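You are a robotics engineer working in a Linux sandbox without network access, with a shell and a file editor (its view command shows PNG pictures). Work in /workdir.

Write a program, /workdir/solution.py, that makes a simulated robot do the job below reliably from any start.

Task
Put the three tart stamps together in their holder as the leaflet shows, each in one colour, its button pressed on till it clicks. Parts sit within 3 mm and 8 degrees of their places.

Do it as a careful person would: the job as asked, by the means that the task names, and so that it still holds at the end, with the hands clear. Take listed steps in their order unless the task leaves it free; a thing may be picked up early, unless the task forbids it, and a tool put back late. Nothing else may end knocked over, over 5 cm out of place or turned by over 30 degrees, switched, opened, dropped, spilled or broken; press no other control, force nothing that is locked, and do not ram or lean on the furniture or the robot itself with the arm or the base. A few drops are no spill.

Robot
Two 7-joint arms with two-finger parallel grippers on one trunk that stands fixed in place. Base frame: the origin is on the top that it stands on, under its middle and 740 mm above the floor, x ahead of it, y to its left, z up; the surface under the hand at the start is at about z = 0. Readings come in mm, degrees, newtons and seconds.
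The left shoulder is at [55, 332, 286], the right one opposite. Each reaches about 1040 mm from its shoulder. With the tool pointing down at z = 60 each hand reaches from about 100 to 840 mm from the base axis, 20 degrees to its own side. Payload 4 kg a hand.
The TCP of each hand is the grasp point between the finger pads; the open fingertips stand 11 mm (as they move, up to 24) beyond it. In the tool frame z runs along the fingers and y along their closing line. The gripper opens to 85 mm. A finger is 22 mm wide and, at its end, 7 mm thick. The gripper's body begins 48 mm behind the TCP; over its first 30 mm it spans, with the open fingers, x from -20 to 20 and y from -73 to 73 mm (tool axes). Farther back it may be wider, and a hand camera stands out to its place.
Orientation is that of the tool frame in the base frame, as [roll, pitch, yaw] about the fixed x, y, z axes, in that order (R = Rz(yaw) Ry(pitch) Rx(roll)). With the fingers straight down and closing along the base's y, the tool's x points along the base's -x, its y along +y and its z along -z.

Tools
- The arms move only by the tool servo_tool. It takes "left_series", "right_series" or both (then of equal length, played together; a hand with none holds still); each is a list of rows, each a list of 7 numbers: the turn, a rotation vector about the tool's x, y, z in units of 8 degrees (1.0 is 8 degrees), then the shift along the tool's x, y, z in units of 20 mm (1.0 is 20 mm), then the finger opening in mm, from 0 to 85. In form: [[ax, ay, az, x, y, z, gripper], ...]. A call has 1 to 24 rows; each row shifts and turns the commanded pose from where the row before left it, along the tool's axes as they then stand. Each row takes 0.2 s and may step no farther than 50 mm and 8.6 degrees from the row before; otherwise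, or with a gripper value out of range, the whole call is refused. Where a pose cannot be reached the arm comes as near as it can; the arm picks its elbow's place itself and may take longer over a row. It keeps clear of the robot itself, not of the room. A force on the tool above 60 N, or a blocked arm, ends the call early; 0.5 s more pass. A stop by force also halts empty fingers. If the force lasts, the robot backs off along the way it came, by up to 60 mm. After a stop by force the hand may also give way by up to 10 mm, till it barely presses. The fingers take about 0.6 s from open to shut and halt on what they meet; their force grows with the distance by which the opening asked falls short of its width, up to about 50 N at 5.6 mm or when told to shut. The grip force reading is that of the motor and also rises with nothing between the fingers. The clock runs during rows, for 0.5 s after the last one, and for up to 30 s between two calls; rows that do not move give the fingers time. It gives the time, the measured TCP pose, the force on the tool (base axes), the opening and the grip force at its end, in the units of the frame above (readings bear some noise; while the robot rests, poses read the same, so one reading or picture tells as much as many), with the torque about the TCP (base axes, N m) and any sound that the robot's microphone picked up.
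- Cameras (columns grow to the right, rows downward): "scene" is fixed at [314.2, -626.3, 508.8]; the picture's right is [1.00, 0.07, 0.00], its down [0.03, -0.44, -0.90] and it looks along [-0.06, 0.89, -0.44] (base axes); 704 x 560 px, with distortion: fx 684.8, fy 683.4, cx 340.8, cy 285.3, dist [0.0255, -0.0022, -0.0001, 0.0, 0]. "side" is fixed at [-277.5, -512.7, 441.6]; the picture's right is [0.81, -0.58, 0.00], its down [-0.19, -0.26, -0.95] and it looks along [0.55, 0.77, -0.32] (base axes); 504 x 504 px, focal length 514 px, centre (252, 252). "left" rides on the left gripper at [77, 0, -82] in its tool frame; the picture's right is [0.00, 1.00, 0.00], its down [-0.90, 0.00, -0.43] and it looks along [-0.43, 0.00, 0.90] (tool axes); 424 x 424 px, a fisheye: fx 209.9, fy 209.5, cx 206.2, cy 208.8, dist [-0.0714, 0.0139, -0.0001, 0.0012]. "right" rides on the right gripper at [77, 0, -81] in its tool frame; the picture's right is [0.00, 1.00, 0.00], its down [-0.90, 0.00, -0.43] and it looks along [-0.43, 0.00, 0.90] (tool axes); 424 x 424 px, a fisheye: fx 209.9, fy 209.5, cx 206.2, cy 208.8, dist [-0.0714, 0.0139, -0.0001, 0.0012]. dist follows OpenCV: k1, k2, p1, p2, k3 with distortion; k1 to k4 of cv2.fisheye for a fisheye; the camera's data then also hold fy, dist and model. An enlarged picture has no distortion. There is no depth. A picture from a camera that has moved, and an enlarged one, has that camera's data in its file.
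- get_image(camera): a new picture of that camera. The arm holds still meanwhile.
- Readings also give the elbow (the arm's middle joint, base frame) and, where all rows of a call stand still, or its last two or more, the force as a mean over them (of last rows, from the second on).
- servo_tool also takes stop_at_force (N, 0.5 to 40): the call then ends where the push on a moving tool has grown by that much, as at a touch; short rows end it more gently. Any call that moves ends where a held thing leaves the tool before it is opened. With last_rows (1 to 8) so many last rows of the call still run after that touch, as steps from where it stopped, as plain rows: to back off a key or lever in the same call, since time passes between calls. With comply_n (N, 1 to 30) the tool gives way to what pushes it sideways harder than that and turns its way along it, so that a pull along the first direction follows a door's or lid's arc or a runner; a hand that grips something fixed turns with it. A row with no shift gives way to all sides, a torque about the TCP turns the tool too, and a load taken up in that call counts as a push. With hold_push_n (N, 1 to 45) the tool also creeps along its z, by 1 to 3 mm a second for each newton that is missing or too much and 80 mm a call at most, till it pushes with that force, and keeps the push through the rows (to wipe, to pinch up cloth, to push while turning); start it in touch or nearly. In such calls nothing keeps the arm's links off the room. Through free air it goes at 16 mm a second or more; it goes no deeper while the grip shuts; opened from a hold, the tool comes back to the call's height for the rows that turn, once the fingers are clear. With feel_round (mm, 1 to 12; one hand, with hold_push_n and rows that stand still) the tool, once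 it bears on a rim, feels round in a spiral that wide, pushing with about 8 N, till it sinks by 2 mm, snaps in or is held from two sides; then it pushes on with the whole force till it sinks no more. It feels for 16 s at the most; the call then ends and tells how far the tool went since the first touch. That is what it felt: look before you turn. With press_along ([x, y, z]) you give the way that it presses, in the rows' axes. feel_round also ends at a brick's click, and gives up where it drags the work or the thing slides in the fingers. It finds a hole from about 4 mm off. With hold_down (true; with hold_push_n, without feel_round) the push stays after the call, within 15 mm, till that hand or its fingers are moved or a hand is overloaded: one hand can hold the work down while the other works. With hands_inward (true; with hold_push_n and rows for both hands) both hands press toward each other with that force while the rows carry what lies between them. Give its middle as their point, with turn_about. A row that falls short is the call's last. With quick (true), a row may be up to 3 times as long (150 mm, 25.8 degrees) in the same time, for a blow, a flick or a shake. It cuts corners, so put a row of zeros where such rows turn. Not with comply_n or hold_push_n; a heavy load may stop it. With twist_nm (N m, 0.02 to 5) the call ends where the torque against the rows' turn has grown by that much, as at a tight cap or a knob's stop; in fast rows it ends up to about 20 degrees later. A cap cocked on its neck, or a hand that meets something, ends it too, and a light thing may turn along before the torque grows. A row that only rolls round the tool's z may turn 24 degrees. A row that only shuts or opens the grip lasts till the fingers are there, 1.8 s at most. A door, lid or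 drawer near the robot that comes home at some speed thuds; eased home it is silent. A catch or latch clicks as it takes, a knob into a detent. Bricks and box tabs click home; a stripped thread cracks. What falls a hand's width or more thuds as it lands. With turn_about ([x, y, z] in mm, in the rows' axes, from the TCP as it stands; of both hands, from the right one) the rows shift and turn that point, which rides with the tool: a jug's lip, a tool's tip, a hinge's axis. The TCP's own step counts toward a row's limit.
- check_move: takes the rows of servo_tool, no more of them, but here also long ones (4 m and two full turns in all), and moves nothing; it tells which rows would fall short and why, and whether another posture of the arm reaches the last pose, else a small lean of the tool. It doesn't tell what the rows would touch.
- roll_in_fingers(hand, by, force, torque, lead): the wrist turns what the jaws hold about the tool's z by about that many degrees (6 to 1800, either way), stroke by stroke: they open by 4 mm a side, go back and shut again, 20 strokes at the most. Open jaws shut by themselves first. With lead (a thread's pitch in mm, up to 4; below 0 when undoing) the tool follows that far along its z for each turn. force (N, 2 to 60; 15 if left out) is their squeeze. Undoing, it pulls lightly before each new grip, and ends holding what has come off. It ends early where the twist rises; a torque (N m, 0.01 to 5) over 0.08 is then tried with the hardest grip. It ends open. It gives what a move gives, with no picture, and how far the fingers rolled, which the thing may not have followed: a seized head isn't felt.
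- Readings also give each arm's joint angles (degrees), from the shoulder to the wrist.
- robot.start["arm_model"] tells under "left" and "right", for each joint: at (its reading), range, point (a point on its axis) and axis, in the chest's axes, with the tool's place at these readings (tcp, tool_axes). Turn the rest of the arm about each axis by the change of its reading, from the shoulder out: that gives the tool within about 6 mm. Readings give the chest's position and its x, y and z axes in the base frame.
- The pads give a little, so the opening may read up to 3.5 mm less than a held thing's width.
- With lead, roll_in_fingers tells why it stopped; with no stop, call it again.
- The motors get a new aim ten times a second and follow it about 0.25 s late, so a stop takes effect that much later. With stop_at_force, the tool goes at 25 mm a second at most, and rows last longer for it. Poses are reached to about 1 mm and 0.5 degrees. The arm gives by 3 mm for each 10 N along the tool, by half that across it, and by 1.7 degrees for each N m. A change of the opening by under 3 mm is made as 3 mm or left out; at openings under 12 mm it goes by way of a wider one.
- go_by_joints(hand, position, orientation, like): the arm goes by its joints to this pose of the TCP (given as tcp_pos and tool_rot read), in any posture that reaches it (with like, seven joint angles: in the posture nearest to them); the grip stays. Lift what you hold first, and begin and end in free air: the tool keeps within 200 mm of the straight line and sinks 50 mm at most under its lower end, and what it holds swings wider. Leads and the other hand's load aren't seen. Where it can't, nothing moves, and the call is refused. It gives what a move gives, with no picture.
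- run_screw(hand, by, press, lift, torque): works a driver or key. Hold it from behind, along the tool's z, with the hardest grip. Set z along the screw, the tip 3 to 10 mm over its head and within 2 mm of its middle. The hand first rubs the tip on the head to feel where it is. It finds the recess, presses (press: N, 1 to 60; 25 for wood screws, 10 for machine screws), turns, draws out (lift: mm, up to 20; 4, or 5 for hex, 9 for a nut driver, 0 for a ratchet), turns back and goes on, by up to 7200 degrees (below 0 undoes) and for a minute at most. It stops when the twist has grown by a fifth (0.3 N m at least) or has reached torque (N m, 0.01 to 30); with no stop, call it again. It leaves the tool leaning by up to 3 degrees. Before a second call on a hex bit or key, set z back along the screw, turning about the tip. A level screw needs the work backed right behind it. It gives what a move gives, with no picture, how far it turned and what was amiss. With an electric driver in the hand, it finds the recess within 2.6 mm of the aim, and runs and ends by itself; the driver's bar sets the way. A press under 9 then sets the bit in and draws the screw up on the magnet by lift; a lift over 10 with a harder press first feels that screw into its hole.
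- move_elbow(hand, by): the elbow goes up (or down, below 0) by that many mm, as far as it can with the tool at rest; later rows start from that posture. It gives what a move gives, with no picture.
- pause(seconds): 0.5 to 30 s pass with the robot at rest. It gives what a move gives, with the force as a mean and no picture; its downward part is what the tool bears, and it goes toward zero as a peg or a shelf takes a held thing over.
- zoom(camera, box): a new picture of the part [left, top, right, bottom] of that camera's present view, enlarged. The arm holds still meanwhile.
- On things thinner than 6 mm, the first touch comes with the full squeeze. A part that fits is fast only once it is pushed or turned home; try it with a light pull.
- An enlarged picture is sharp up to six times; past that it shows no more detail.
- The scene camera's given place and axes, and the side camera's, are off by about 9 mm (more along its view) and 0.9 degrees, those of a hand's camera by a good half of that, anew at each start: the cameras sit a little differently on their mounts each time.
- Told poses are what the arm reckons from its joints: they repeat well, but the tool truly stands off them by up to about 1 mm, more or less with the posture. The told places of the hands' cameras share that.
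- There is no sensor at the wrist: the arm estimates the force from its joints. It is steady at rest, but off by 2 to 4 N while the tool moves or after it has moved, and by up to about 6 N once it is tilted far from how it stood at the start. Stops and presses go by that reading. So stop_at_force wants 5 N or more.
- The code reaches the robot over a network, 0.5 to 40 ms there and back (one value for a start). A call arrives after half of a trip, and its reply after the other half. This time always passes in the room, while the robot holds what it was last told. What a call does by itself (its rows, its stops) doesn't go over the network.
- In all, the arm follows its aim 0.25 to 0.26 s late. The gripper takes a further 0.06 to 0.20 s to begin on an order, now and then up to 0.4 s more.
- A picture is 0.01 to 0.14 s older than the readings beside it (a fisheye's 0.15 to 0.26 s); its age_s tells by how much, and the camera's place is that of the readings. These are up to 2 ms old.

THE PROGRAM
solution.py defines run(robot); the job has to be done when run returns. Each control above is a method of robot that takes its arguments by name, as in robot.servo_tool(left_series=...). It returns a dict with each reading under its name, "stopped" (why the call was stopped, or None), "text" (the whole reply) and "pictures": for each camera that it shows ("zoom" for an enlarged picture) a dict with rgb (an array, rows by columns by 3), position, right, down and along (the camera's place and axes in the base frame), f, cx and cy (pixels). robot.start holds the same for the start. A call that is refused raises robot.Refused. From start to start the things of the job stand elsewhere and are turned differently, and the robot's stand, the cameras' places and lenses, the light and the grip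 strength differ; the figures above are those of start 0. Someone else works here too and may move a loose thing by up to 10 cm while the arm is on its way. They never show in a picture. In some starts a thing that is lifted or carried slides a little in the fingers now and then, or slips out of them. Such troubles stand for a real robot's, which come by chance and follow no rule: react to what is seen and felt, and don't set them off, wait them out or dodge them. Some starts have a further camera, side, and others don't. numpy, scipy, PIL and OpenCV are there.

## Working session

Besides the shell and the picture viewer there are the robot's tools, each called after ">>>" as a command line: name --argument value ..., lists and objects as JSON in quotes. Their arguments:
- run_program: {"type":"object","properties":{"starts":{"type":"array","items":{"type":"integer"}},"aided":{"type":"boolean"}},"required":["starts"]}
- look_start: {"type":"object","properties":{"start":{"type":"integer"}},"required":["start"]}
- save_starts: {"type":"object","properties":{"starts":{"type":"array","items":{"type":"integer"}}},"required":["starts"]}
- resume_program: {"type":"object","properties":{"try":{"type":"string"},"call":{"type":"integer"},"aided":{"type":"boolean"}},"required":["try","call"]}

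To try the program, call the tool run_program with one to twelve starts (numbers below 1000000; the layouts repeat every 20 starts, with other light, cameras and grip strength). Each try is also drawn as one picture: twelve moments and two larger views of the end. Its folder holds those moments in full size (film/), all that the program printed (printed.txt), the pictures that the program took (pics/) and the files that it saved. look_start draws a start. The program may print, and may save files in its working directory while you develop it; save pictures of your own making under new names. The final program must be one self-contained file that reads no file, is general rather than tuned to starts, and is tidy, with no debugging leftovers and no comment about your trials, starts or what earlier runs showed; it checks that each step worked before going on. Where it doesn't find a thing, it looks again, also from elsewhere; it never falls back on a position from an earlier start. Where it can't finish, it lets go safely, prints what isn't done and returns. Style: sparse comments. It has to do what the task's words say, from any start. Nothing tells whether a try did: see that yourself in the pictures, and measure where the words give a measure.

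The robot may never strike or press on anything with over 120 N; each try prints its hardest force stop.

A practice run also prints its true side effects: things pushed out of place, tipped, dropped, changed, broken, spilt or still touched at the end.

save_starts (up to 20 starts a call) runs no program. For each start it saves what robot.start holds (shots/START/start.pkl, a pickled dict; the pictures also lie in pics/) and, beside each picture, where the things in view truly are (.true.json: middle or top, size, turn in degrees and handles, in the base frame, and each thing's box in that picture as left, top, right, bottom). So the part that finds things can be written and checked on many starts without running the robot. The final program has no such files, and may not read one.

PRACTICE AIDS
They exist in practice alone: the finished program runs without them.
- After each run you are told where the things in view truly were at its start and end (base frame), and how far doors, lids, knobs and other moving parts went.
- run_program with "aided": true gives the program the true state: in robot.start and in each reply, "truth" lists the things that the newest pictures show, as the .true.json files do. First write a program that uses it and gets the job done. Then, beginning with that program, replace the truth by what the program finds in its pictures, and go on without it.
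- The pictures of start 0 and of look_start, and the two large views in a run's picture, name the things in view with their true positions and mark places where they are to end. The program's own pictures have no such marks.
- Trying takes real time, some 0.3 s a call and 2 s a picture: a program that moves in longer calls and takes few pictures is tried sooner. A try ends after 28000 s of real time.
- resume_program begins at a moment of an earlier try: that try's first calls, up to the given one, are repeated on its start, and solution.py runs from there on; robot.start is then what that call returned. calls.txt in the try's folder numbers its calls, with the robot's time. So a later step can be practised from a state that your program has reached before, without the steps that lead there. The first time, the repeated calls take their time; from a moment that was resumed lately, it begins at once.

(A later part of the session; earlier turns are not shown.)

```bash
cd /workdir && ls && cat build.sh && wc -l src/* dev/* tmp/*.py && cat src/a_geometry.py src/b_vision.py
```

```text
build.sh
clean.py
dev
pics
runs
shots
solution.py
src
start0
tmp
#!/bin/sh
cd /workdir && cat src/a_geometry.py src/b_vision.py src/c_arm.py src/d_job.py > clean.py && cp clean.py solution.py
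[ "$1" = clean ] || cat dev/tail.py >> solution.py
python3 -c "import ast;ast.parse(open('/workdir/solution.py').read())"
  143 src/a_geometry.py
  315 src/b_vision.py
  127 src/c_arm.py
  360 src/d_job.py
   63 dev/base0.py
   64 dev/base1.py
   20 dev/e2.py
   77 dev/meas.py
   11 dev/mont.py
   67 dev/tail.py
   34 tmp/col.py
   25 tmp/lay.py
   28 tmp/m1.py
   17 tmp/m2.py
   27 tmp/m3.py
   26 tmp/rp.py
   12 tmp/st.py
   28 tmp/t1.py
   14 tmp/t2.py
 1458 total
"""Assembles the three tart stamps in their holder, with the right arm and its hand camera."""
from collections import namedtuple
from functools import cached_property, lru_cache

import cv2
import numpy as np
from scipy.ndimage import map_coordinates
from scipy.spatial.transform import Rotation

# Lengths are in mm, angles in degrees, poses are 4 x 4 matrices.
SIDES = {'yellow': 0, 'green': 4, 'orange': 6, 'steel': 0}
STATIONS = {'yellow': 72, 'green': 0, 'orange': -72}
STEPS = ('plunger', 'shell', 'spring', 'button')

# A body is convex: (has the stamp's shape, profile of (half width, height)).
Kind = namedtuple('Kind', 'bodies width grip_height seat')
KINDS = {
    'plunger': Kind(((True, ((17.8, 0), (17.8, 6.6), (17, 7.4))), (False, ((4, 7.4), (4, 60))),
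                     (False, ((3, 60), (3, 67.5), (1.8, 69)))), 8, 43, 12),
    'shell': Kind(((True, ((21.5, 0), (21.5, 25.3), (20, 26.8))), (False, ((9, 26.8), (9, 34)))), 43, 17, 16),
    'spring': Kind(((False, ((7, 0), (7, 22))),), 13.6, 13, 50),
    'button': Kind(((False, ((8, 0), (8, 10))), (False, ((14, 10), (14, 18.5), (11.2, 20.5)))), 27.8, 14, 72.5),
}


def rot(axes, angles):
    return Rotation.from_euler(axes, angles, degrees=True).as_matrix()


def frame(position=(0, 0, 0), turn=np.eye(3)):
    pose = np.eye(4)
    pose[:3, :3], pose[:3, 3] = turn, position
    return pose


def nudge(shift, turn=(0, 0, 0)):
    return frame(shift, Rotation.from_rotvec(turn, degrees=True).as_matrix())


def inverse(pose):
    return frame(-pose[:3, 3] @ pose[:3, :3], pose[:3, :3].T)


def apply(pose, points):
    return np.asarray(points, float) @ pose[:3, :3].T + pose[:3, 3]


def raised(pose, by):
    return frame((0, 0, by)) @ pose


def wrapped(angle, period=360):
    return (angle + period / 2) % period - period / 2


def azimuth(vector):
    return np.degrees(np.arctan2(vector[1], vector[0]))


def tool(position, heading, lean):
    """The camera stands toward heading; a lean points the fingers that way too."""
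    return frame(position, rot('z', heading) @ rot('y', -lean) @ np.diag([1., -1, -1]))


def heading_of(pose):
    return wrapped(azimuth(pose[:3, 1]) + 30) + 60


def lean_of(pose):
    return np.degrees(np.arctan2(pose[2, 0], -pose[2, 2]))


def ring(sides, half_width, height):
    angles = (np.arange(sides or 36) + .5) * 2 * np.pi / (sides or 36)
    radius = half_width / np.cos(np.pi / sides) if sides else half_width
    return np.c_[radius * np.cos(angles), radius * np.sin(angles), np.full(len(angles), height)]


def corners(low, high):
    return np.array([[x, y, z] for x in (low[0], high[0]) for y in (low[1], high[1]) for z in (low[2], high[2])])


def resampled(line, spacing):
    line = np.array(line, float)
    along = np.r_[0, np.cumsum(np.linalg.norm(np.diff(line, axis=0), axis=1))]
    at = np.union1d(np.arange(0, along[-1], spacing), along)
    return np.stack([np.interp(at, along, column) for column in line.T], 1)


@lru_cache(None)
def solids_of(kind, colour):
    return [np.vstack([ring(SIDES[colour] * shaped, *point) for point in profile])
            for shaped, profile in KINDS[kind].bodies]


@lru_cache(None)
def surface_of(kind, colour):
    points = []
    for shaped, profile in KINDS[kind].bodies:
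        for point in resampled([(1, profile[0][1]), *profile, (1, profile[-1][1])], 6):
            loop = ring(SIDES[colour] * shaped, *point)
            points.append(resampled([*loop, loop[0]], 5) if len(loop) < 36 else loop[::2 if point[0] > 5 else 6])
    return np.vstack(points)


FRAMES = [np.vstack([ring(SIDES[colour], 26, z) for z in (12, 16)]) + [0, y, 0] for colour, y in STATIONS.items()]
BOARD = corners((-36, -112.5, 0), (36, 112.5, 12))


class Part:
    def __init__(self, kind, colour, pose, score=1.):
        self.kind, self.colour, self.pose, self.score = kind, colour, pose, score
        self.solids = solids_of(kind, colour)

    def __str__(self):
        return f'{self.colour} {self.kind}'

    @property
    def placed(self):
        return [apply(self.pose, solid) for solid in self.solids]

    @property
    def middle(self):
        return apply(self.pose, (0, 0, self.solids[-1][:, 2].max() / 2))

    @property
    def sides(self):
        return SIDES[self.colour] if self.kind in ('plunger', 'shell') else 0


def fingertip(opening):
    return np.interp(opening, (0, 14, 27, 43, 60, 85), (24.3, 24.3, 23.7, 22.2, 19.2, 11.2))


def hand_boxes(opening):
    """The hand as boxes (low corner, high corner) in the tool frame."""
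    tip, half = fingertip(opening), opening / 2
    finger = np.array([[(-11, half, tip - 15), (11, half + 8, tip)], [(-11, half, tip - 40), (11, half + 18, tip - 11)],
                       [(-15, half, -50), (15, min(half + 32, 73), tip - 36)]])
    other = np.sort(finger * (1, -1, 1), axis=1)
    body = [[(-20, -73, -88), (20, 73, -45)], [(-38, -38, -145), (38, 38, -88)], [(-54, -22, -118), (-28, 22, -78)],
            [(30, -17, -118), (99, 17, -78)], [(30, -46, -162), (80, 46, -118)], [(-46, -46, -356), (46, 46, -145)]]
    return np.concatenate([finger, other, body])


class Eye:
    """The hand camera: its place on the tool, and what is learnt of its error and colour cast."""

    def __init__(self, picture, tool_pose):
        self.lens = picture
        self.mount = inverse(tool_pose) @ self.place(picture)
        self.error = np.eye(4)
        self.gains = np.ones(3)

    @staticmethod
    def place(picture):
        axes = np.c_[picture['right'], picture['down'], picture['along']]
        return frame(picture['position'], Rotation.from_matrix(axes).as_matrix())

    def box(self, tool_pose, points):
        seen = apply(inverse(tool_pose @ self.mount @ self.error), points)
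        off_axis = np.hypot(seen[:, 0], seen[:, 1]) + 1e-9
        angle = np.arctan2(off_axis, seen[:, 2])
        angle = angle * np.polyval([*self.lens['dist'][::-1], 1], angle ** 2)
        pixels = seen[:, :2] * (angle / off_axis)[:, None] * self.lens['f'] + (self.lens['cx'], self.lens['cy'])
        centre, half = (pixels.max(0) + pixels.min(0)) / 2, np.maximum(np.ptp(pixels, axis=0) / 2, 30)
        return np.clip([*centre - half, *centre + half], 0, len(self.lens['rgb'])).astype(int).tolist()

    def balance(self, shots):
        """Scales the colours so that the table's wood has its usual one."""
        grid = np.mgrid[100:420:6, -100:380:6, 0:1].reshape(3, -1).T
        colours = np.vstack([shot.sample(shot.rgb, grid)[shot.sees(grid)] for shot in shots]) + 1.
        self.gains = np.array([1.22, 1, .73]) / np.median(colours / colours[:, 1:2], 0)


class Shot:
    """An enlarged picture of the hand camera."""

    def __init__(self, picture, eye, opening):
        self.picture, self.rgb, self.eye, self.opening = picture, picture['rgb'], eye, opening
        self.focal, self.centre = picture['f'], np.array([picture['cx'], picture['cy']])
        self.told = eye.place(picture)
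        self.tool = self.told @ inverse(eye.mount)
        self.size = np.array(self.rgb.shape[1::-1])

    def again(self):
        """The same shot, read anew with what the eye has learnt since."""
        return Shot(self.picture, self.eye, self.opening)

    @property
    def camera(self):
        return self.told @ self.eye.error

    def pixels(self, seen):
        return seen[..., :2] / np.maximum(seen[..., 2:], 1) * self.focal + self.centre

    def project(self, points):
        return self.pixels(apply(inverse(self.camera), points))

    def scale(self, point):
        return self.focal / apply(inverse(self.camera), point)[2]

    def on_level(self, pixel, height):
        ray = self.camera[:3, :3] @ np.r_[(pixel - self.centre) / self.focal, 1]
        return self.camera[:3, 3] + ray * (height - self.camera[2, 3]) / min(ray[2], -.05)

    def inside(self, pixels, margin=0):
        return ((pixels >= margin) & (pixels <= self.size - 1 - margin)).all(-1)

    def lookup(self, image, pixels):
        at = np.clip(np.round(pixels), 0, self.size - 1).astype(int)
        return image[at[..., 1], at[..., 0]]

    def sample(self, image, points):
        return self.lookup(image, self.project(points))

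    def sees(self, points):
        pixels = self.project(points)
        return self.inside(pixels) & ~self.lookup(self.hand, pixels)

    def silhouette(self, solids, grow=0):
        mask = np.zeros(self.rgb.shape[:2], np.uint8)
        for solid in solids:
            hull = cv2.convexHull(np.round(np.clip(self.project(solid), -2e4, 2e4) * 8).astype(np.int32))
            cv2.fillConvexPoly(mask, hull, 1, shift=3)
        return grown(mask, grow)

    @cached_property
    def hand(self):
        boxes = hand_boxes(self.opening)[:7]
        return self.silhouette([apply(self.tool, corners(low - 1.5, high + 1.5)) for low, high in boxes])

    @cached_property
    def masks(self):
        image = cv2.GaussianBlur(self.rgb.astype(np.float32), (0, 0), .8) * self.eye.gains
        red, green, blue = image.transpose(2, 0, 1)
        hue = np.degrees(np.arctan2(3 ** .5 * (green - blue), 2 * red - green - blue))
        value, chroma = image.max(2), np.ptp(image, axis=2)
        saturation = chroma / (value + 1)
        masks = {
            'yellow': (hue > 40.5) & (hue < 66) & (saturation > .4) & (value > 35),
            'green': (hue > 78) & (hue < 165) & (saturation > .2) & (value > 20),
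            'orange': (hue > 5) & (hue < 26.5) & ((saturation > .58) | (chroma > 98)) & (value > 35),
            'wood': (hue > 26.5) & (hue < 42) & (saturation > .26) & (saturation < .6) & (value > 35),
            'white': (saturation < .2) & (value > .8 * np.median(value)),
        }
        coloured = masks['yellow'] | masks['green'] | masks['orange']
        glare = (hue > 24) & (hue < 44) & (saturation > .16) & (value > 1.15 * np.median(value))
        masks['wood'] = (masks['wood'] | glare) & ~coloured
        masks['steel'] = ((saturation < .27) | (value < 35)) & ~coloured
        return masks


def grown(mask, by):
    disc = cv2.getStructuringElement(cv2.MORPH_ELLIPSE, (2 * int(round(abs(by))) + 1,) * 2)
    return (cv2.dilate if by > 0 else cv2.erode)(mask.astype(np.uint8), disc) > 0


def distance_field(mask):
    mask = mask.astype(np.uint8)
    return np.where(mask, .5 - cv2.distanceTransform(mask, cv2.DIST_L2, 0),
                    cv2.distanceTransform(1 - mask, cv2.DIST_L2, 0) - .5)


def outline(shot, solids, pose, hidden):
    """Points of the solids that lie on their visible outline, with the solids at pose before the camera."""
    flat = [shot.pixels(apply(pose, solid)).astype(np.float32) for solid in solids]
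    hulls = [cv2.convexHull(pixels, returnPoints=False).ravel() for pixels in flat]
    found = []
    for solid, pixels, hull in zip(solids, flat, hulls):
        loop = np.r_[hull, hull[0]]
        along = np.r_[0, np.cumsum(np.linalg.norm(np.diff(pixels[loop], axis=0), axis=1))]
        at = np.arange(0, along[-1], max(2, along[-1] / 150))
        points = np.stack([np.interp(at, along, column) for column in solid[loop].T], 1)
        spots = shot.pixels(apply(pose, points))
        keep = shot.inside(spots, 2) & ~shot.lookup(hidden, spots)
        for other, rim in zip(flat, hulls):
            if other is not pixels:
                edges = np.roll(other[rim], -1, 0) - other[rim]
                normals = edges[:, ::-1] * (1, -1) / (np.linalg.norm(edges, axis=1)[:, None] + 1e-9)
                keep &= ((spots[:, None] - other[rim]) * normals).sum(2).max(1) > 1
        found.append(points[keep])
    return np.vstack(found)


def fit(solids, place, spread, views, reach=8):
    """Fits the solids' outline to masks. place(x, shot) gives their pose before the camera, spread the
    likely size of each x, and a view is (shot, mask, hidden). Gives x and the share of outline that agrees."""
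    fields = [distance_field(mask) for _, mask, _ in views]
    spread = np.r_[spread, .4]
    x = np.zeros(len(spread))

    def misses(x, outlines):
        return np.concatenate([
            map_coordinates(field, shot.pixels(apply(place(x[:-1], shot), points)).T[::-1], order=1, mode='nearest')
            for (shot, _, _), field, points in zip(views, fields, outlines)]) - x[-1]

    for scale in np.geomspace(reach, 1.5, 7):
        outlines = [outline(shot, solids, place(x[:-1], shot), hidden) for shot, _, hidden in views]
        if sum(map(len, outlines)) < 12:
            return x[:-1], 0.
        for _ in range(2):
            miss = misses(x, outlines)
            slopes = np.stack([(misses(x + step, outlines) - miss) / .05 for step in np.eye(len(x)) * .05], 1)
            weighted = slopes.T / (1 + (miss / scale) ** 2) ** 2 / (2 * scale ** 2)
            x = x - np.linalg.solve(weighted @ slopes + np.diag(spread ** -2.), weighted @ miss + x / spread ** 2)
    shot = views[0][0]
    allowed = max(1.3, .5 * shot.focal / place(x[:-1], shot)[2, 3])
    return x[:-1], float(np.mean(np.abs(misses(x, outlines)) < allowed))


def find_holder(shots):
    """Matches the three white frames against the shots, laid flat at the frames' height."""
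    pitch, start = 2, np.array([0, -200])
    grid = np.mgrid[start[0]:600:pitch, start[1]:500:pitch, 16:17].transpose(1, 2, 3, 0)[:, :, 0]
    seen = np.array([shot.sees(grid) for shot in shots])
    white = np.array([shot.sample(shot.masks['white'], grid) for shot in shots])
    plan = ((white & seen).sum(0) / np.maximum(seen.sum(0), 1)).astype(np.float32)
    best = (0, None)
    for yaw in range(-180, 180, 4):
        pattern = np.zeros((121, 121), np.float32)
        for colour, y in STATIONS.items():
            loop = (ring(SIDES[colour], 22.3, 0) + [0, y, 0]) @ rot('z', yaw).T
            cv2.polylines(pattern, [np.round((loop[:, 1::-1] / pitch + 60) * 8).astype(np.int32)], True, 1, 3, shift=3)
        near = grown(pattern > 0, 5) & (pattern == 0)
        pattern = pattern / pattern.sum() - (near / near.sum()).astype(np.float32)
        _, score, _, (column, row) = cv2.minMaxLoc(cv2.filter2D(plan, -1, pattern, borderType=cv2.BORDER_CONSTANT))
        if score > best[0]:
            best = (score, frame(grid[row, column] * (1, 1, 0), rot('z', yaw)))
    return best[1] if best[0] > .35 else None


def part_mask(shot, part):
    mask = shot.masks[part.colour]
    if part.kind != 'spring':
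        return mask
    # The coil is open, so its outline is the hull of the grey round its place.
    scale = shot.scale(part.middle)
    near = mask & ~shot.hand & shot.silhouette(part.placed, 4.5 * scale)
    near = grown(grown(near, -1), 1) if scale > 2.5 else near
    hull = np.zeros(mask.shape, np.uint8)
    if near.any():
        cv2.fillConvexPoly(hull, cv2.convexHull(np.argwhere(near)[:, ::-1].astype(np.int32)), 1)
    return hull > 0


def refined(part, shot, hidden=False, spread=(4, 4, 10)):
    """The part, slid and turned on its support until it fits the shot."""
    pivot = frame(part.middle)

    def pose(x):
        return pivot @ nudge((x[0], x[1], 0), (0, 0, x[2])) @ inverse(pivot) @ part.pose

    views = [(shot, part_mask(shot, part), shot.hand | hidden)]
    x, score = fit(part.solids, lambda x, shot: inverse(shot.camera) @ pose(x), spread, views,
                   3 * shot.scale(part.middle) + 2)
    return Part(part.kind, part.colour, pose(x), score)


def overlap(first, second):
    return (first & second).sum() / max((first | second).sum(), 1)


def find_parts(shot):
    """Loose parts that the shot shows whole, on the wood."""
    found = []
    for colour in SIDES:
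        mask = shot.masks[colour] & ~shot.hand
        if colour == 'steel':
            mask = grown(grown(mask, 2), -2)
        count, labels, stats, centres = cv2.connectedComponentsWithStats(mask.astype(np.uint8))
        for label in range(1, count):
            scale = shot.scale(shot.on_level(centres[label], 12))
            if not 50 < stats[label, cv2.CC_STAT_AREA] / scale ** 2 < (600 if colour == 'steel' else 4500):
                continue
            blob = labels == label
            around = grown(blob, 6 * scale) & ~grown(blob, 3 * scale)
            if not shot.inside(np.argwhere(blob)[:, ::-1], 1).all() or shot.masks['wood'][around].mean() < .5:
                continue
            brightness = shot.rgb[..., 0]
            wood = np.median(brightness[around])
            if colour == 'steel' and (np.percentile(brightness[blob], 20) > .8 * wood
                                      or np.median(brightness[blob]) > 1.05 * wood):
                continue
            part = best_match(shot, blob, colour)
            if part.score > .6:
                found.append(part)
    return found


def best_match(shot, blob, colour):
    rim = max(cv2.findContours(blob.astype(np.uint8), cv2.RETR_EXTERNAL, cv2.CHAIN_APPROX_SIMPLE)[0], key=len)
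    filled = cv2.fillPoly(np.zeros(blob.shape, np.uint8), [cv2.convexHull(rim) if colour == 'steel' else rim], 1) > 0
    centre = np.argwhere(filled).mean(0)[::-1]
    matches = []
    for kind in ('spring',) if colour == 'steel' else ('plunger', 'shell', 'button'):
        guesses = []
        sides = Part(kind, colour, None).sides
        for yaw in np.arange(0, 360 / sides, 15) if sides else (0,):
            part = Part(kind, colour, frame(shot.on_level(centre, 12) * (1, 1, 0), rot('z', yaw)))
            drawn = shot.silhouette(part.placed)
            if drawn.any():
                middle = np.argwhere(drawn).mean(0)[::-1]
                part.pose = frame(shot.on_level(centre, 12) - shot.on_level(middle, 12)) @ part.pose
            guesses.append((overlap(shot.silhouette(part.placed), filled), part))
        score, part = max(guesses, key=lambda guess: guess[0])
        if score > .5:
            part = refined(part, shot)
        drawn = shot.silhouette(part.placed)
        part.score = overlap(drawn, filled)
        if kind == 'button':
            part.score -= 3 * (filled & ~blob).sum() / filled.sum()
        matches.append(part)
    return max(matches, key=lambda part: part.score)


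def calibrate(eye, holder, shots):
    """Finds the camera's error and the holder's pose together, from several views of its frames."""
    def poses(x):
        return eye.error @ nudge(x[:3], x[3:6]), holder @ nudge((x[6], x[7], 0), (0, 0, x[8]))

    def place(x, shot):
        error, pose = poses(x)
        return inverse(shot.told @ error) @ pose

    views = [(shot, filled_in(shot.masks['white'] & shot.silhouette([apply(holder, BOARD)], 30)), shot.hand)
             for shot in shots]
    x, score = fit(FRAMES, place, (4, 4, 4, .6, .6, .6, 10, 10, 3), views, 30)
    eye.error, holder = poses(x)
    return holder, score


def filled_in(mask):
    rims = cv2.findContours(mask.astype(np.uint8), cv2.RETR_EXTERNAL, cv2.CHAIN_APPROX_SIMPLE)[0]
    return cv2.fillPoly(np.zeros(mask.shape, np.uint8), rims, 1) > 0


def find_clutter(shots, known):
    """Points on whatever stands on the table besides the known solids: space is free where wood shows through it."""
    levels = np.r_[2:62:8, 70:430:20]
    grid = np.mgrid[-180:780:8, -420:680:8].transpose(1, 2, 0)
    clear = []
    for shot in shots:
        mask = grown((shot.masks['wood'] | shot.silhouette(known, 6)) & ~grown(shot.hand, 3), -3)
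        _, labels, stats, _ = cv2.connectedComponentsWithStats(mask.astype(np.uint8))
        clear.append(grown(mask & (stats[labels, cv2.CC_STAT_AREA] > 5000), 4))
    solid = np.ones(grid.shape[:2], bool)
    points = []
    for level in levels:
        spots = np.c_[grid[solid], np.full(solid.sum(), level)]
        free = np.zeros(len(spots), bool)
        for shot, mask in zip(shots, clear):
            pixels = shot.project(spots)
            free |= shot.inside(pixels) & shot.lookup(mask, pixels)
        solid[solid] = ~free
        skin = solid & ~grown(solid, -1)
        points.append(np.c_[grid[skin], np.full(skin.sum(), level + 4)])
    return np.vstack(points)
```

```bash
cd /workdir && cat src/c_arm.py src/d_job.py
```

```text
class Trouble(Exception):
    """A step did not work; the job goes on from a fresh look."""


class Arm:
    """The right arm. aim is the pose last commanded, from which the next rows start."""

    def __init__(self, robot):
        self.robot, self.reading = robot, robot.start
        self.aim, self.opening = self.pose, 85.
        self.eye = Eye(robot.start['pictures']['right'], self.pose)
        self.shoulder = np.add(robot.start['chest position'], robot.start['arm_model']['right']['point'][1])

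    @property
    def pose(self):
        return frame(self.reading['right_tcp_pos'], rot('xyz', self.reading['right_tool_rot']))

    @property
    def width(self):
        return self.reading['right_width']

    @property
    def force(self):
        return np.array(self.reading['right_contact_force'])

    def rows(self, poses):
        steps = [inverse(before) @ after for before, after in zip([self.aim, *poses], poses)]
        return [[*(Rotation.from_matrix(step[:3, :3]).as_rotvec(degrees=True) / 8).tolist(),
                 *(step[:3, 3] / 20).tolist(), float(self.opening)] for step in steps]

    def reaches(self, goals):
        try:
            reply = self.robot.check_move(right_series=self.rows(path([self.aim, *goals], 1000, 60)))
        except self.robot.Refused:
            return False
        return 'fall short' not in reply['text']

    def play(self, poses, **options):
        self.reading = self.robot.servo_tool(right_series=self.rows(poses), **options)
        self.aim = poses[-1]

    def move(self, *goals, step=35, rest=0):
        poses = path([self.aim, *goals], step, 8)
        poses += [poses[-1] if poses else self.aim] * rest
        for first in range(0, len(poses), 24):
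            self.play(poses[first:first + 24])
            if self.reading['stopped'] or 'out of reach' in self.reading['text']:
                self.aim = self.pose
                raise Trouble(self.reading['stopped'] or 'a pose was out of reach')

    def settle(self, goal, point, step=12):
        """Goes to goal and corrects what is left of the error at point, which is in the tool frame."""
        self.move(goal, step=step, rest=3)
        for _ in range(3):
            miss = apply(goal, point) - apply(self.pose, point)
            if np.hypot(*miss[:2]) < .35 and abs(miss[2]) < .8:
                break
            self.aim = frame(-miss) @ goal
            self.move(goal, rest=3)

    def lower(self, goal, step=4, force=8):
        """Goes down to goal until something is felt, and tells whether it was."""
        poses = path([self.aim, goal], step, 8)
        for first in range(0, len(poses), 24):
            self.play(poses[first:first + 24], stop_at_force=force)
            if self.reading['stopped']:
                self.aim = raised(goal, self.pose[2, 3] - goal[2, 3])
                return True
        return False

    def grip(self, opening):
        self.opening = min(opening, 85.)
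        self.move(rest=4)

    def shoot(self, points):
        reply = self.robot.zoom(camera='right', box=self.eye.box(self.pose, points))
        return Shot(reply['pictures']['zoom'], self.eye, self.width)

    def strain(self, pose):
        """How awkward a pose is for the arm; infinite where it is not worth trying."""
        wrist = apply(pose, (0, 0, -310)) - self.shoulder
        reach, turn = np.linalg.norm(wrist), abs(wrapped(heading_of(pose) - azimuth(wrist)))
        if not 250 < reach < 718 or turn > 125:
            return np.inf
        dip = np.arccos((314 ** 2 + reach ** 2 - 420 ** 2) / (2 * 314 * reach)) - np.arcsin(wrist[2] / reach)
        forearm = rot('z', azimuth(wrist)) @ (np.cos(dip), 0, -np.sin(dip))
        bend = np.degrees(np.arccos(forearm @ pose[:3, 2]))
        if bend > 114:
            return np.inf
        return max(0, reach - 660) / 3 + max(0, turn - 70) / 4 + max(0, bend - 95) + max(0, 25 - bend)


def path(goals, step, turn):
    """Poses from goal to goal, turning the way round that keeps the wrist within its range."""
    poses = []
    for start, end in zip(goals, goals[1:]):
        first, last = heading_of(start), heading_of(end)
        base = rot('z', -first) @ start[:3, :3]
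        rest = Rotation.from_matrix(base.T @ rot('z', -last) @ end[:3, :3]).as_rotvec(degrees=True)
        shift = end[:3, 3] - start[:3, 3]
        count = int(np.ceil(max(np.linalg.norm(shift) / step, (abs(last - first) + np.linalg.norm(rest)) / turn) - 1e-6))
        for share in np.arange(1, count + 1) / max(count, 1):
            poses.append(frame(start[:3, 3] + share * shift, rot('z', first + share * (last - first)) @ base)
                         @ nudge((0, 0, 0), share * rest))
    return poses


def park_left(robot):
    """Raises the left arm over its own base, clear of the work and of the wall beside it."""
    model = robot.start['arm_model']['left']
    chest = frame(robot.start['chest position'], np.transpose(robot.start['chest axes']))
    for posture in ((0, -15, 0, 65, 0, 35), (0, -5, 0, 75, 0, 45), (0, 0, 0, 50, 0, 20)):
        angles = [*posture, model['at'][6]]
        pose = frame(model['tcp'], np.transpose(model['tool_axes']))
        for axis, point, change in list(zip(model['axis'], model['point'], np.subtract(angles, model['at'])))[::-1]:
            pose = nudge(point, np.multiply(axis, change)) @ frame(np.negative(point)) @ pose
        pose = chest @ pose
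        try:
            reply = robot.go_by_joints(hand='left', position=pose[:3, 3].tolist(), like=angles, orientation=Rotation
                                       .from_matrix(pose[:3, :3]).as_euler('xyz', degrees=True).tolist())
        except robot.Refused:
            continue
        if not reply['stopped']:
            return True
    return False


SAFE_HEIGHT = 104
SURVEYS = (((200, -150, 90), (420, 20, 90), (400, 320, 90), (220, 200, 90)),
           ((260, -60, 50), (380, 150, 50), (260, 280, 70), (180, 120, 130), (380, -160, 110)))
MAST_BRACKET = np.mgrid[0:73:8, -30:31:10, 76:113:12].reshape(3, -1).T
HOVER = {'plunger': 9, 'shell': 48, 'spring': 35, 'button': 13}


def clearance(pose, boxes, cloud):
    """The least distance from boxes that ride with the tool to the cloud, up to 20 mm."""
    points = apply(inverse(pose), cloud)
    points = points[((points > boxes.min((0, 1)) - 20) & (points < boxes.max((0, 1)) + 20)).all(1)][:, None]
    gaps = np.maximum(np.maximum(boxes[:, 0] - points, points - boxes[:, 1]), 0)
    return np.sqrt((gaps ** 2).sum(2).min(initial=400))


def lowest(pose, boxes):
    return pose[2, 3] + (boxes * pose[2, :3]).min(1).sum(1).min()


def aloft(pose, boxes):
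    return raised(pose, max(0, SAFE_HEIGHT - lowest(pose, boxes)))


def viewpoint(pose, point, boxes):
    """A pose turned like pose from which the camera sees point past the fingers and their load."""
    for distance in range(0, 400, 5):
        view = frame(point, pose[:3, :3]) @ frame(-np.array([35, 0, 115]) - distance * np.array([-.21, 0, .98]))
        if lowest(view, boxes) >= SAFE_HEIGHT:
            break
    return view


def laden(part, in_hand):
    """The boxes of the hand and of the part that it holds."""
    points = apply(in_hand, np.vstack(part.solids))
    return np.concatenate([hand_boxes(KINDS[part.kind].width), [[points.min(0), points.max(0)]]])


def disc(centre, radius, heights):
    return np.vstack([ring(0, radius, height) for height in heights]) + centre * (1, 1, 0)


def grasp_pose(part, heading, lean):
    kind = KINDS[part.kind]
    point = apply(part.pose, (0, 0, kind.grip_height))
    angle = np.radians(lean)
    depth = min(10, (point[2] - 3.5 - 11 * abs(np.sin(angle))) / np.cos(angle))
    return tool(point, heading, lean) @ frame((0, 0, depth - fingertip(kind.width)))


class Job:
    def __init__(self, robot):
        self.arm = Arm(robot)
        self.holder = None
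        self.loose = []
        self.stamps = {colour: [] for colour in STATIONS}
        self.clutter = np.zeros((0, 3))
        self.held = None

    # What is where

    def seat(self, kind, colour):
        return self.holder @ frame((0, STATIONS[colour], KINDS[kind].seat))

    def parts(self):
        return self.loose + [part for stamp in self.stamps.values() for part in stamp]

    def cloud(self, without=None):
        board = np.mgrid[-36:37:6, -112:113:7, 12:13].reshape(3, -1).T
        rims = [resampled([*loop, loop[0]], 5) for loop in (solid[len(solid) // 2:] for solid in FRAMES)]
        parts = [apply(part.pose, surface_of(part.kind, part.colour)) for part in self.parts() if part is not without]
        return np.vstack([self.clutter, apply(self.holder, np.vstack([board, *rims])), *parts])

    def note(self, found):
        """Takes newly seen parts into the list of loose ones, the best sighting of each."""
        placed = {str(part) for stamp in self.stamps.values() for part in stamp if part.kind != 'spring'}
        for part in sorted(found, key=lambda part: part.score):
            if str(part) not in placed:
                self.loose = [old for old in self.loose if np.linalg.norm(old.middle - part.middle) > 16
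                              and (str(old) != str(part) or part.kind == 'spring')] + [part]

    def look_round(self, stations):
        arm, shots = self.arm, []
        arm.opening = 85.
        for x, y, heading in stations:
            pose = tool((0, 0, 0), heading, 25)
            pose = frame((x, y, 430) - (pose @ arm.eye.mount)[:3, 3]) @ pose
            self.go_high(pose)
            for left in (-15, -315):
                tile = corners((-110, left, 0), (240, left + 330, 0)) @ rot('z', heading).T + (x, y, 0)
                shots.append(arm.shoot(tile))
        return shots

    def go_high(self, pose):
        arm = self.arm
        if self.holder is not None and arm.aim[2, 3] < 280:
            self.travel(tool(apply(self.holder, (0, 0, 300)), heading_of(pose), 10))
        arm.move(raised(arm.aim, max(0, 300 - arm.aim[2, 3])), pose, rest=3)

    def get_bearings(self):
        arm, shots = self.arm, []
        for stations in SURVEYS:
            shots += self.look_round(stations)
            arm.eye.balance(shots)
            shots = [shot.again() for shot in shots]
            holder = find_holder(shots)
            if holder is not None:
                break
        else:
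            raise Trouble('the holder was not found')
        views = []
        for heading, lean, height in ((100, 22, 190), (160, 0, 150), (70, -12, 170), (10, 18, 140), (-20, 0, 210)):
            arm.move(tool(apply(holder, (0, 0, height)), heading, lean) @ frame((-30, 0, 0)), rest=3)
            views.append(arm.shoot(apply(holder, BOARD)))
        for _ in range(2):
            holder, score = calibrate(arm.eye, holder, [view.again() for view in views])
        if score < .6:
            raise Trouble('the holder could not be measured')
        self.holder = holder
        self.take_stock([shot.again() for shot in shots])

    def take_stock(self, shots):
        self.loose = []
        self.note([part for shot in shots for part in find_parts(shot)])
        known = [apply(self.holder, BOARD)] + [solid for part in self.parts() for solid in part.placed]
        self.clutter = np.vstack([find_clutter(shots, known), MAST_BRACKET])

    # Moving about

    def routes(self, start, goal, boxes):
        """Ways from start to goal that pass over the parts and keep clear of tall things."""
        tall = self.clutter[self.clutter[:, 2] > SAFE_HEIGHT - 20]
        ends = aloft(start, boxes), aloft(goal, boxes)
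        hub = [aloft(frame(apply(self.holder, (0, 0, 150)), end[:3, :3]), boxes) for end in ends]
        needed = min(12, *(clearance(end, boxes, tall) - 1 for end in ends))
        for between in ([], hub[:1], hub[1:], hub):
            way = [ends[0], *between, ends[1]]
            if all(clearance(pose, boxes, tall) > needed for pose in path(way, 20, 10)):
                yield [*way, goal]

    def boxes(self):
        return laden(*self.held) if self.held else hand_boxes(self.arm.opening)

    def travel(self, goal):
        for route in self.routes(self.arm.aim, goal, self.boxes()):
            if self.arm.reaches(route):
                self.arm.move(route[0], step=20)
                return self.arm.move(*route[1:], rest=3)
        raise Trouble('there is no free way for the hand')

    def cost(self, pose, kind, cloud):
        """How awkward it is to open or shut the fingers on a part at pose."""
        strain = self.arm.strain(pose) + self.arm.strain(raised(pose, 90)) / 2
        boxes = hand_boxes(KINDS[kind].width + 13)
        if strain == np.inf or lowest(pose, boxes[6:]) < 10:
            return np.inf
        gap = clearance(pose, boxes, cloud)
        return strain + 150 / (gap - 1.5) if gap > 2 else np.inf

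    def placings(self, part, in_hand, seat):
        for yaw in np.arange(0, 360, 360 / (part.sides or 18)):
            yield seat @ frame(turn=rot('z', yaw)) @ inverse(in_hand)

    def plan(self, part, seat):
        """The tool's poses for taking the part and for setting it on seat."""
        arm, cloud = self.arm, self.cloud(without=part)
        empty = hand_boxes(KINDS[part.kind].width + 14)
        flats = part.sides if part.kind == 'shell' and part.sides else 24
        options = []
        for lean in (0, 10, 20, 30, 40, 50, 58, -10, -20, -30):
            known = {}
            for heading in azimuth(part.pose[:3, 1]) * (flats < 24) + np.arange(flats) * 360 / flats:
                grasp = grasp_pose(part, heading, lean)
                cost = self.cost(grasp, part.kind, cloud) + (abs(lean - 5) / 12) ** 2 * 2
                if cost == np.inf:
                    continue
                for place in self.placings(part, inverse(grasp) @ part.pose, seat):
                    key = round(heading_of(place) / 8)
                    if key not in known:
                        known[key] = self.cost(place, part.kind, cloud)
                    options.append((cost + known[key] + abs(heading_of(place) - heading_of(grasp)) / 30, grasp, place))
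        refused = []
        for cost, grasp, place in sorted(options, key=lambda option: option[0]):
            if cost == np.inf or len(refused) > 60:
                break
            if any(np.allclose(pose, grasp) or np.allclose(pose, place, atol=.15, rtol=.02) for pose in refused):
                continue
            full = laden(part, inverse(grasp) @ part.pose)
            look, aim = viewpoint(grasp, part.middle, empty), viewpoint(place, seat[:3, 3], full)
            fetch = [*next(self.routes(arm.aim, look, empty), []), aloft(grasp, empty), grasp]
            bring = [*next(self.routes(grasp, aim, full), []), aloft(place, full), place]
            if len(fetch) < 3 or clearance(look, empty, cloud) < 5 or not arm.reaches(fetch):
                refused.append(grasp)
            elif len(bring) < 3 or clearance(aim, full, self.clutter) < 5 or not arm.reaches(fetch + bring):
                refused.append(place)
            else:
                return grasp, place
        raise Trouble(f'the {part} cannot be reached')

    # Taking and placing

    def inspect(self, part):
        """The part as it lies now, from the present viewpoint, or None."""
        arm = self.arm
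        shot = arm.shoot(disc(part.middle, 30 + KINDS[part.kind].width / 2, (0, 2 * part.middle[2])))
        found = [other for other in find_parts(shot) if str(other) == str(part)]
        seen = refined(found[0] if found else part, shot)
        self.loose.remove(part)
        if seen.score > .55:
            self.note([seen])
            return seen
        self.note(find_parts(arm.shoot(disc(part.middle, 140, (0,)))))

    def take(self, part, seat):
        """Picks the part up. Gives the tool's pose for placing it, or None if it was not where expected."""
        arm, width = self.arm, KINDS[part.kind].width
        grasp, place = self.plan(part, seat)
        arm.opening = width + 14
        self.travel(viewpoint(grasp, part.middle, self.boxes()))
        seen = self.inspect(part)
        if seen is None or np.linalg.norm(seen.middle - part.middle) > 6:
            return None
        heading = heading_of(grasp)
        if seen.kind == 'shell' and seen.sides:
            heading += wrapped(azimuth(seen.pose[:3, 1]) - heading, 360 / seen.sides)
        grasp = grasp_pose(seen, heading, lean_of(grasp))
        point = apply(inverse(grasp), apply(seen.pose, (0, 0, KINDS[part.kind].grip_height)))
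        arm.move(aloft(grasp, self.boxes()), step=20)
        if arm.lower(raised(grasp, 2)):
            raise Trouble(f'the fingers met something beside the {part}')
        arm.settle(grasp, point)
        in_hand = inverse(arm.pose) @ seen.pose
        in_hand = frame((0, -apply(in_hand, (0, 0, KINDS[part.kind].grip_height))[1], 0)) @ in_hand
        arm.grip(0)
        self.loose.remove(seen)
        if abs(arm.width - width) > 2.5:
            raise Trouble(f'the grip on the {part} reads {arm.width:.1f} mm')
        self.held = seen, in_hand
        return place

    def check_hold(self):
        """Measures how the part sits in the fingers."""
        arm, (part, in_hand) = self.arm, self.held
        if abs(arm.width - KINDS[part.kind].width) > 2.5:
            raise Trouble(f'the {part} slipped from the fingers')
        now = Part(part.kind, part.colour, arm.pose @ in_hand)
        shot = arm.shoot(np.vstack([points + way for points in now.placed for way in 5 * np.r_[np.eye(3), -np.eye(3)]]))
        if part.kind == 'spring':
            return
        pivot = frame(apply(in_hand, (0, 0, KINDS[part.kind].grip_height)))

        def pose(x):
            return pivot @ nudge(x[:3], (0, x[3], 0)) @ inverse(pivot) @ in_hand @ nudge((0, 0, 0), (0, 0, x[4]))

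        x, score = fit(part.solids, lambda x, shot: inverse(shot.camera) @ shot.tool @ pose(x), (2, 1, 2, 3, 4),
                       [(shot, shot.masks[part.colour], shot.hand)], 20)
        print('    hold', x.round(2), round(score, 2))
        if score > .6 and (np.abs(x[:3]).max() > 2.5 or np.abs(x[3:]).max() > 3):
            self.held = part, pose(x)

    def sight(self, colour):
        """The station's pose as the camera sees it now, taken from what is already there."""
        arm, stamp = self.arm, self.stamps[colour]
        station = self.holder @ frame((0, STATIONS[colour], 0))
        shot = arm.shoot(np.vstack([disc(station[:3, 3], 38, (12, 45)), disc(station[:3, 3], 10, (95,))]))
        hidden = shot.hand
        if self.held:
            hidden = hidden | shot.silhouette([apply(shot.tool @ self.held[1], solid) for solid in self.held[0].solids], 8)
        if stamp:
            solids = [apply(frame((0, 0, KINDS[part.kind].seat)), solid) for part in stamp if part.kind != 'spring'
                      for solid in part.solids]
            mask = shot.masks[colour]
        else:
            solids = [FRAMES[list(STATIONS).index(colour)] - (0, STATIONS[colour], 0)]
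            mask = filled_in(shot.masks['white'])
        x, score = fit(solids, lambda x, shot: inverse(shot.camera) @ station @ nudge((x[0], x[1], 0), (0, 0, x[2])),
                       (1.5, 1.5, 2), [(shot, mask, hidden)], 12)
        print('    sight', x.round(2), round(score, 2))
        return station @ nudge((x[0], x[1], 0), (0, 0, x[2])), score

    def put(self, colour, place):
        arm, part = self.arm, self.held[0]
        kind = KINDS[part.kind]
        self.travel(viewpoint(place, self.seat(part.kind, colour)[:3, 3], self.boxes()))
        self.check_hold()
        station, score = self.sight(colour)
        in_hand = self.held[1]
        seat = station @ frame((0, 0, kind.seat))
        yaw = azimuth((inverse(seat) @ place @ in_hand)[:3, 0])
        if part.sides:
            yaw -= wrapped(yaw, 360 / part.sides)
        seat = seat @ frame(turn=rot('z', yaw))
        place = seat @ inverse(in_hand)
        arm.move(aloft(place, self.boxes()), step=15)
        arm.settle(raised(place, HOVER[part.kind]), in_hand[:3, 3])
        touched = HOVER[part.kind] > 20 and arm.lower(raised(place, 9), 2)
        touched = touched or arm.lower(raised(place, -3), 1)
        height = (arm.pose @ in_hand)[2, 3] - kind.seat
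        print('    touch', touched, round(height, 2), (arm.pose @ in_hand)[:2, 3] - seat[:2, 3], arm.force)
        if part.kind == 'button':
            self.press(place, in_hand[:3, 3])
        arm.grip(kind.width + 13)
        self.held = None
        self.stamps[colour].append(Part(part.kind, part.colour, seat))
        arm.move(aloft(raised(arm.aim, 30), self.boxes()), step=10)
        self.travel(viewpoint(arm.aim, seat[:3, 3], self.boxes()))
        self.sight(colour)

    def press(self, place, point):
        """Presses straight down, making up for the arm's sideways give, until the button snaps."""
        arm, start, rest = self.arm, self.arm.aim, self.arm.force
        snapped = False
        while not snapped and arm.force[2] < 52 and arm.aim[2, 3] > place[2, 3] - 36:
            drift = apply(place, point) - apply(arm.pose, point) + .15 * (arm.force - rest)
            arm.play([frame((*np.clip(.8 * drift[:2], -1.5, 1.5), -3)) @ arm.aim] * 3)
            snapped = 'snap' in arm.reading['text'] or 'click' in arm.reading['text']
            print('      press', (apply(arm.pose, point) - apply(place, point)).round(1), arm.force, snapped)
        arm.move(raised(start, arm.pose[2, 3] - start[2, 3]), step=6, rest=2)
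        return snapped

    def recover(self):
        arm = self.arm
        self.held = None
        arm.grip(arm.width + 14)
        arm.move(aloft(arm.aim, self.boxes()), step=15)

    def do(self, kind, colour):
        searches = 0
        for _ in range(8):
            wanted = [part for part in self.loose if part.kind == kind and part.colour in (colour, 'steel')]
            try:
                if not wanted:
                    self.take_stock(self.look_round(SURVEYS[searches % 2]))
                    searches += 1
                    if searches > 2:
                        break
                    continue
                place = self.take(max(wanted, key=lambda part: part.score), self.seat(kind, colour))
                if place is not None:
                    return self.put(colour, place)
            except Trouble as trouble:
                print(f'{colour} {kind}: {trouble}')
                self.recover()
                self.loose = [part for part in self.loose if part not in wanted]
        raise Trouble(f'the {colour} {kind} is not in place')


def run(robot):
    park_left(robot)
    job = Job(robot)
    try:
        job.get_bearings()
        for kind in STEPS:
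            for colour in STATIONS:
                job.do(kind, colour)
    except Trouble as trouble:
        print('Not done:', trouble)
    job.go_high(tool((280, 0, 320), 90, 10))
```

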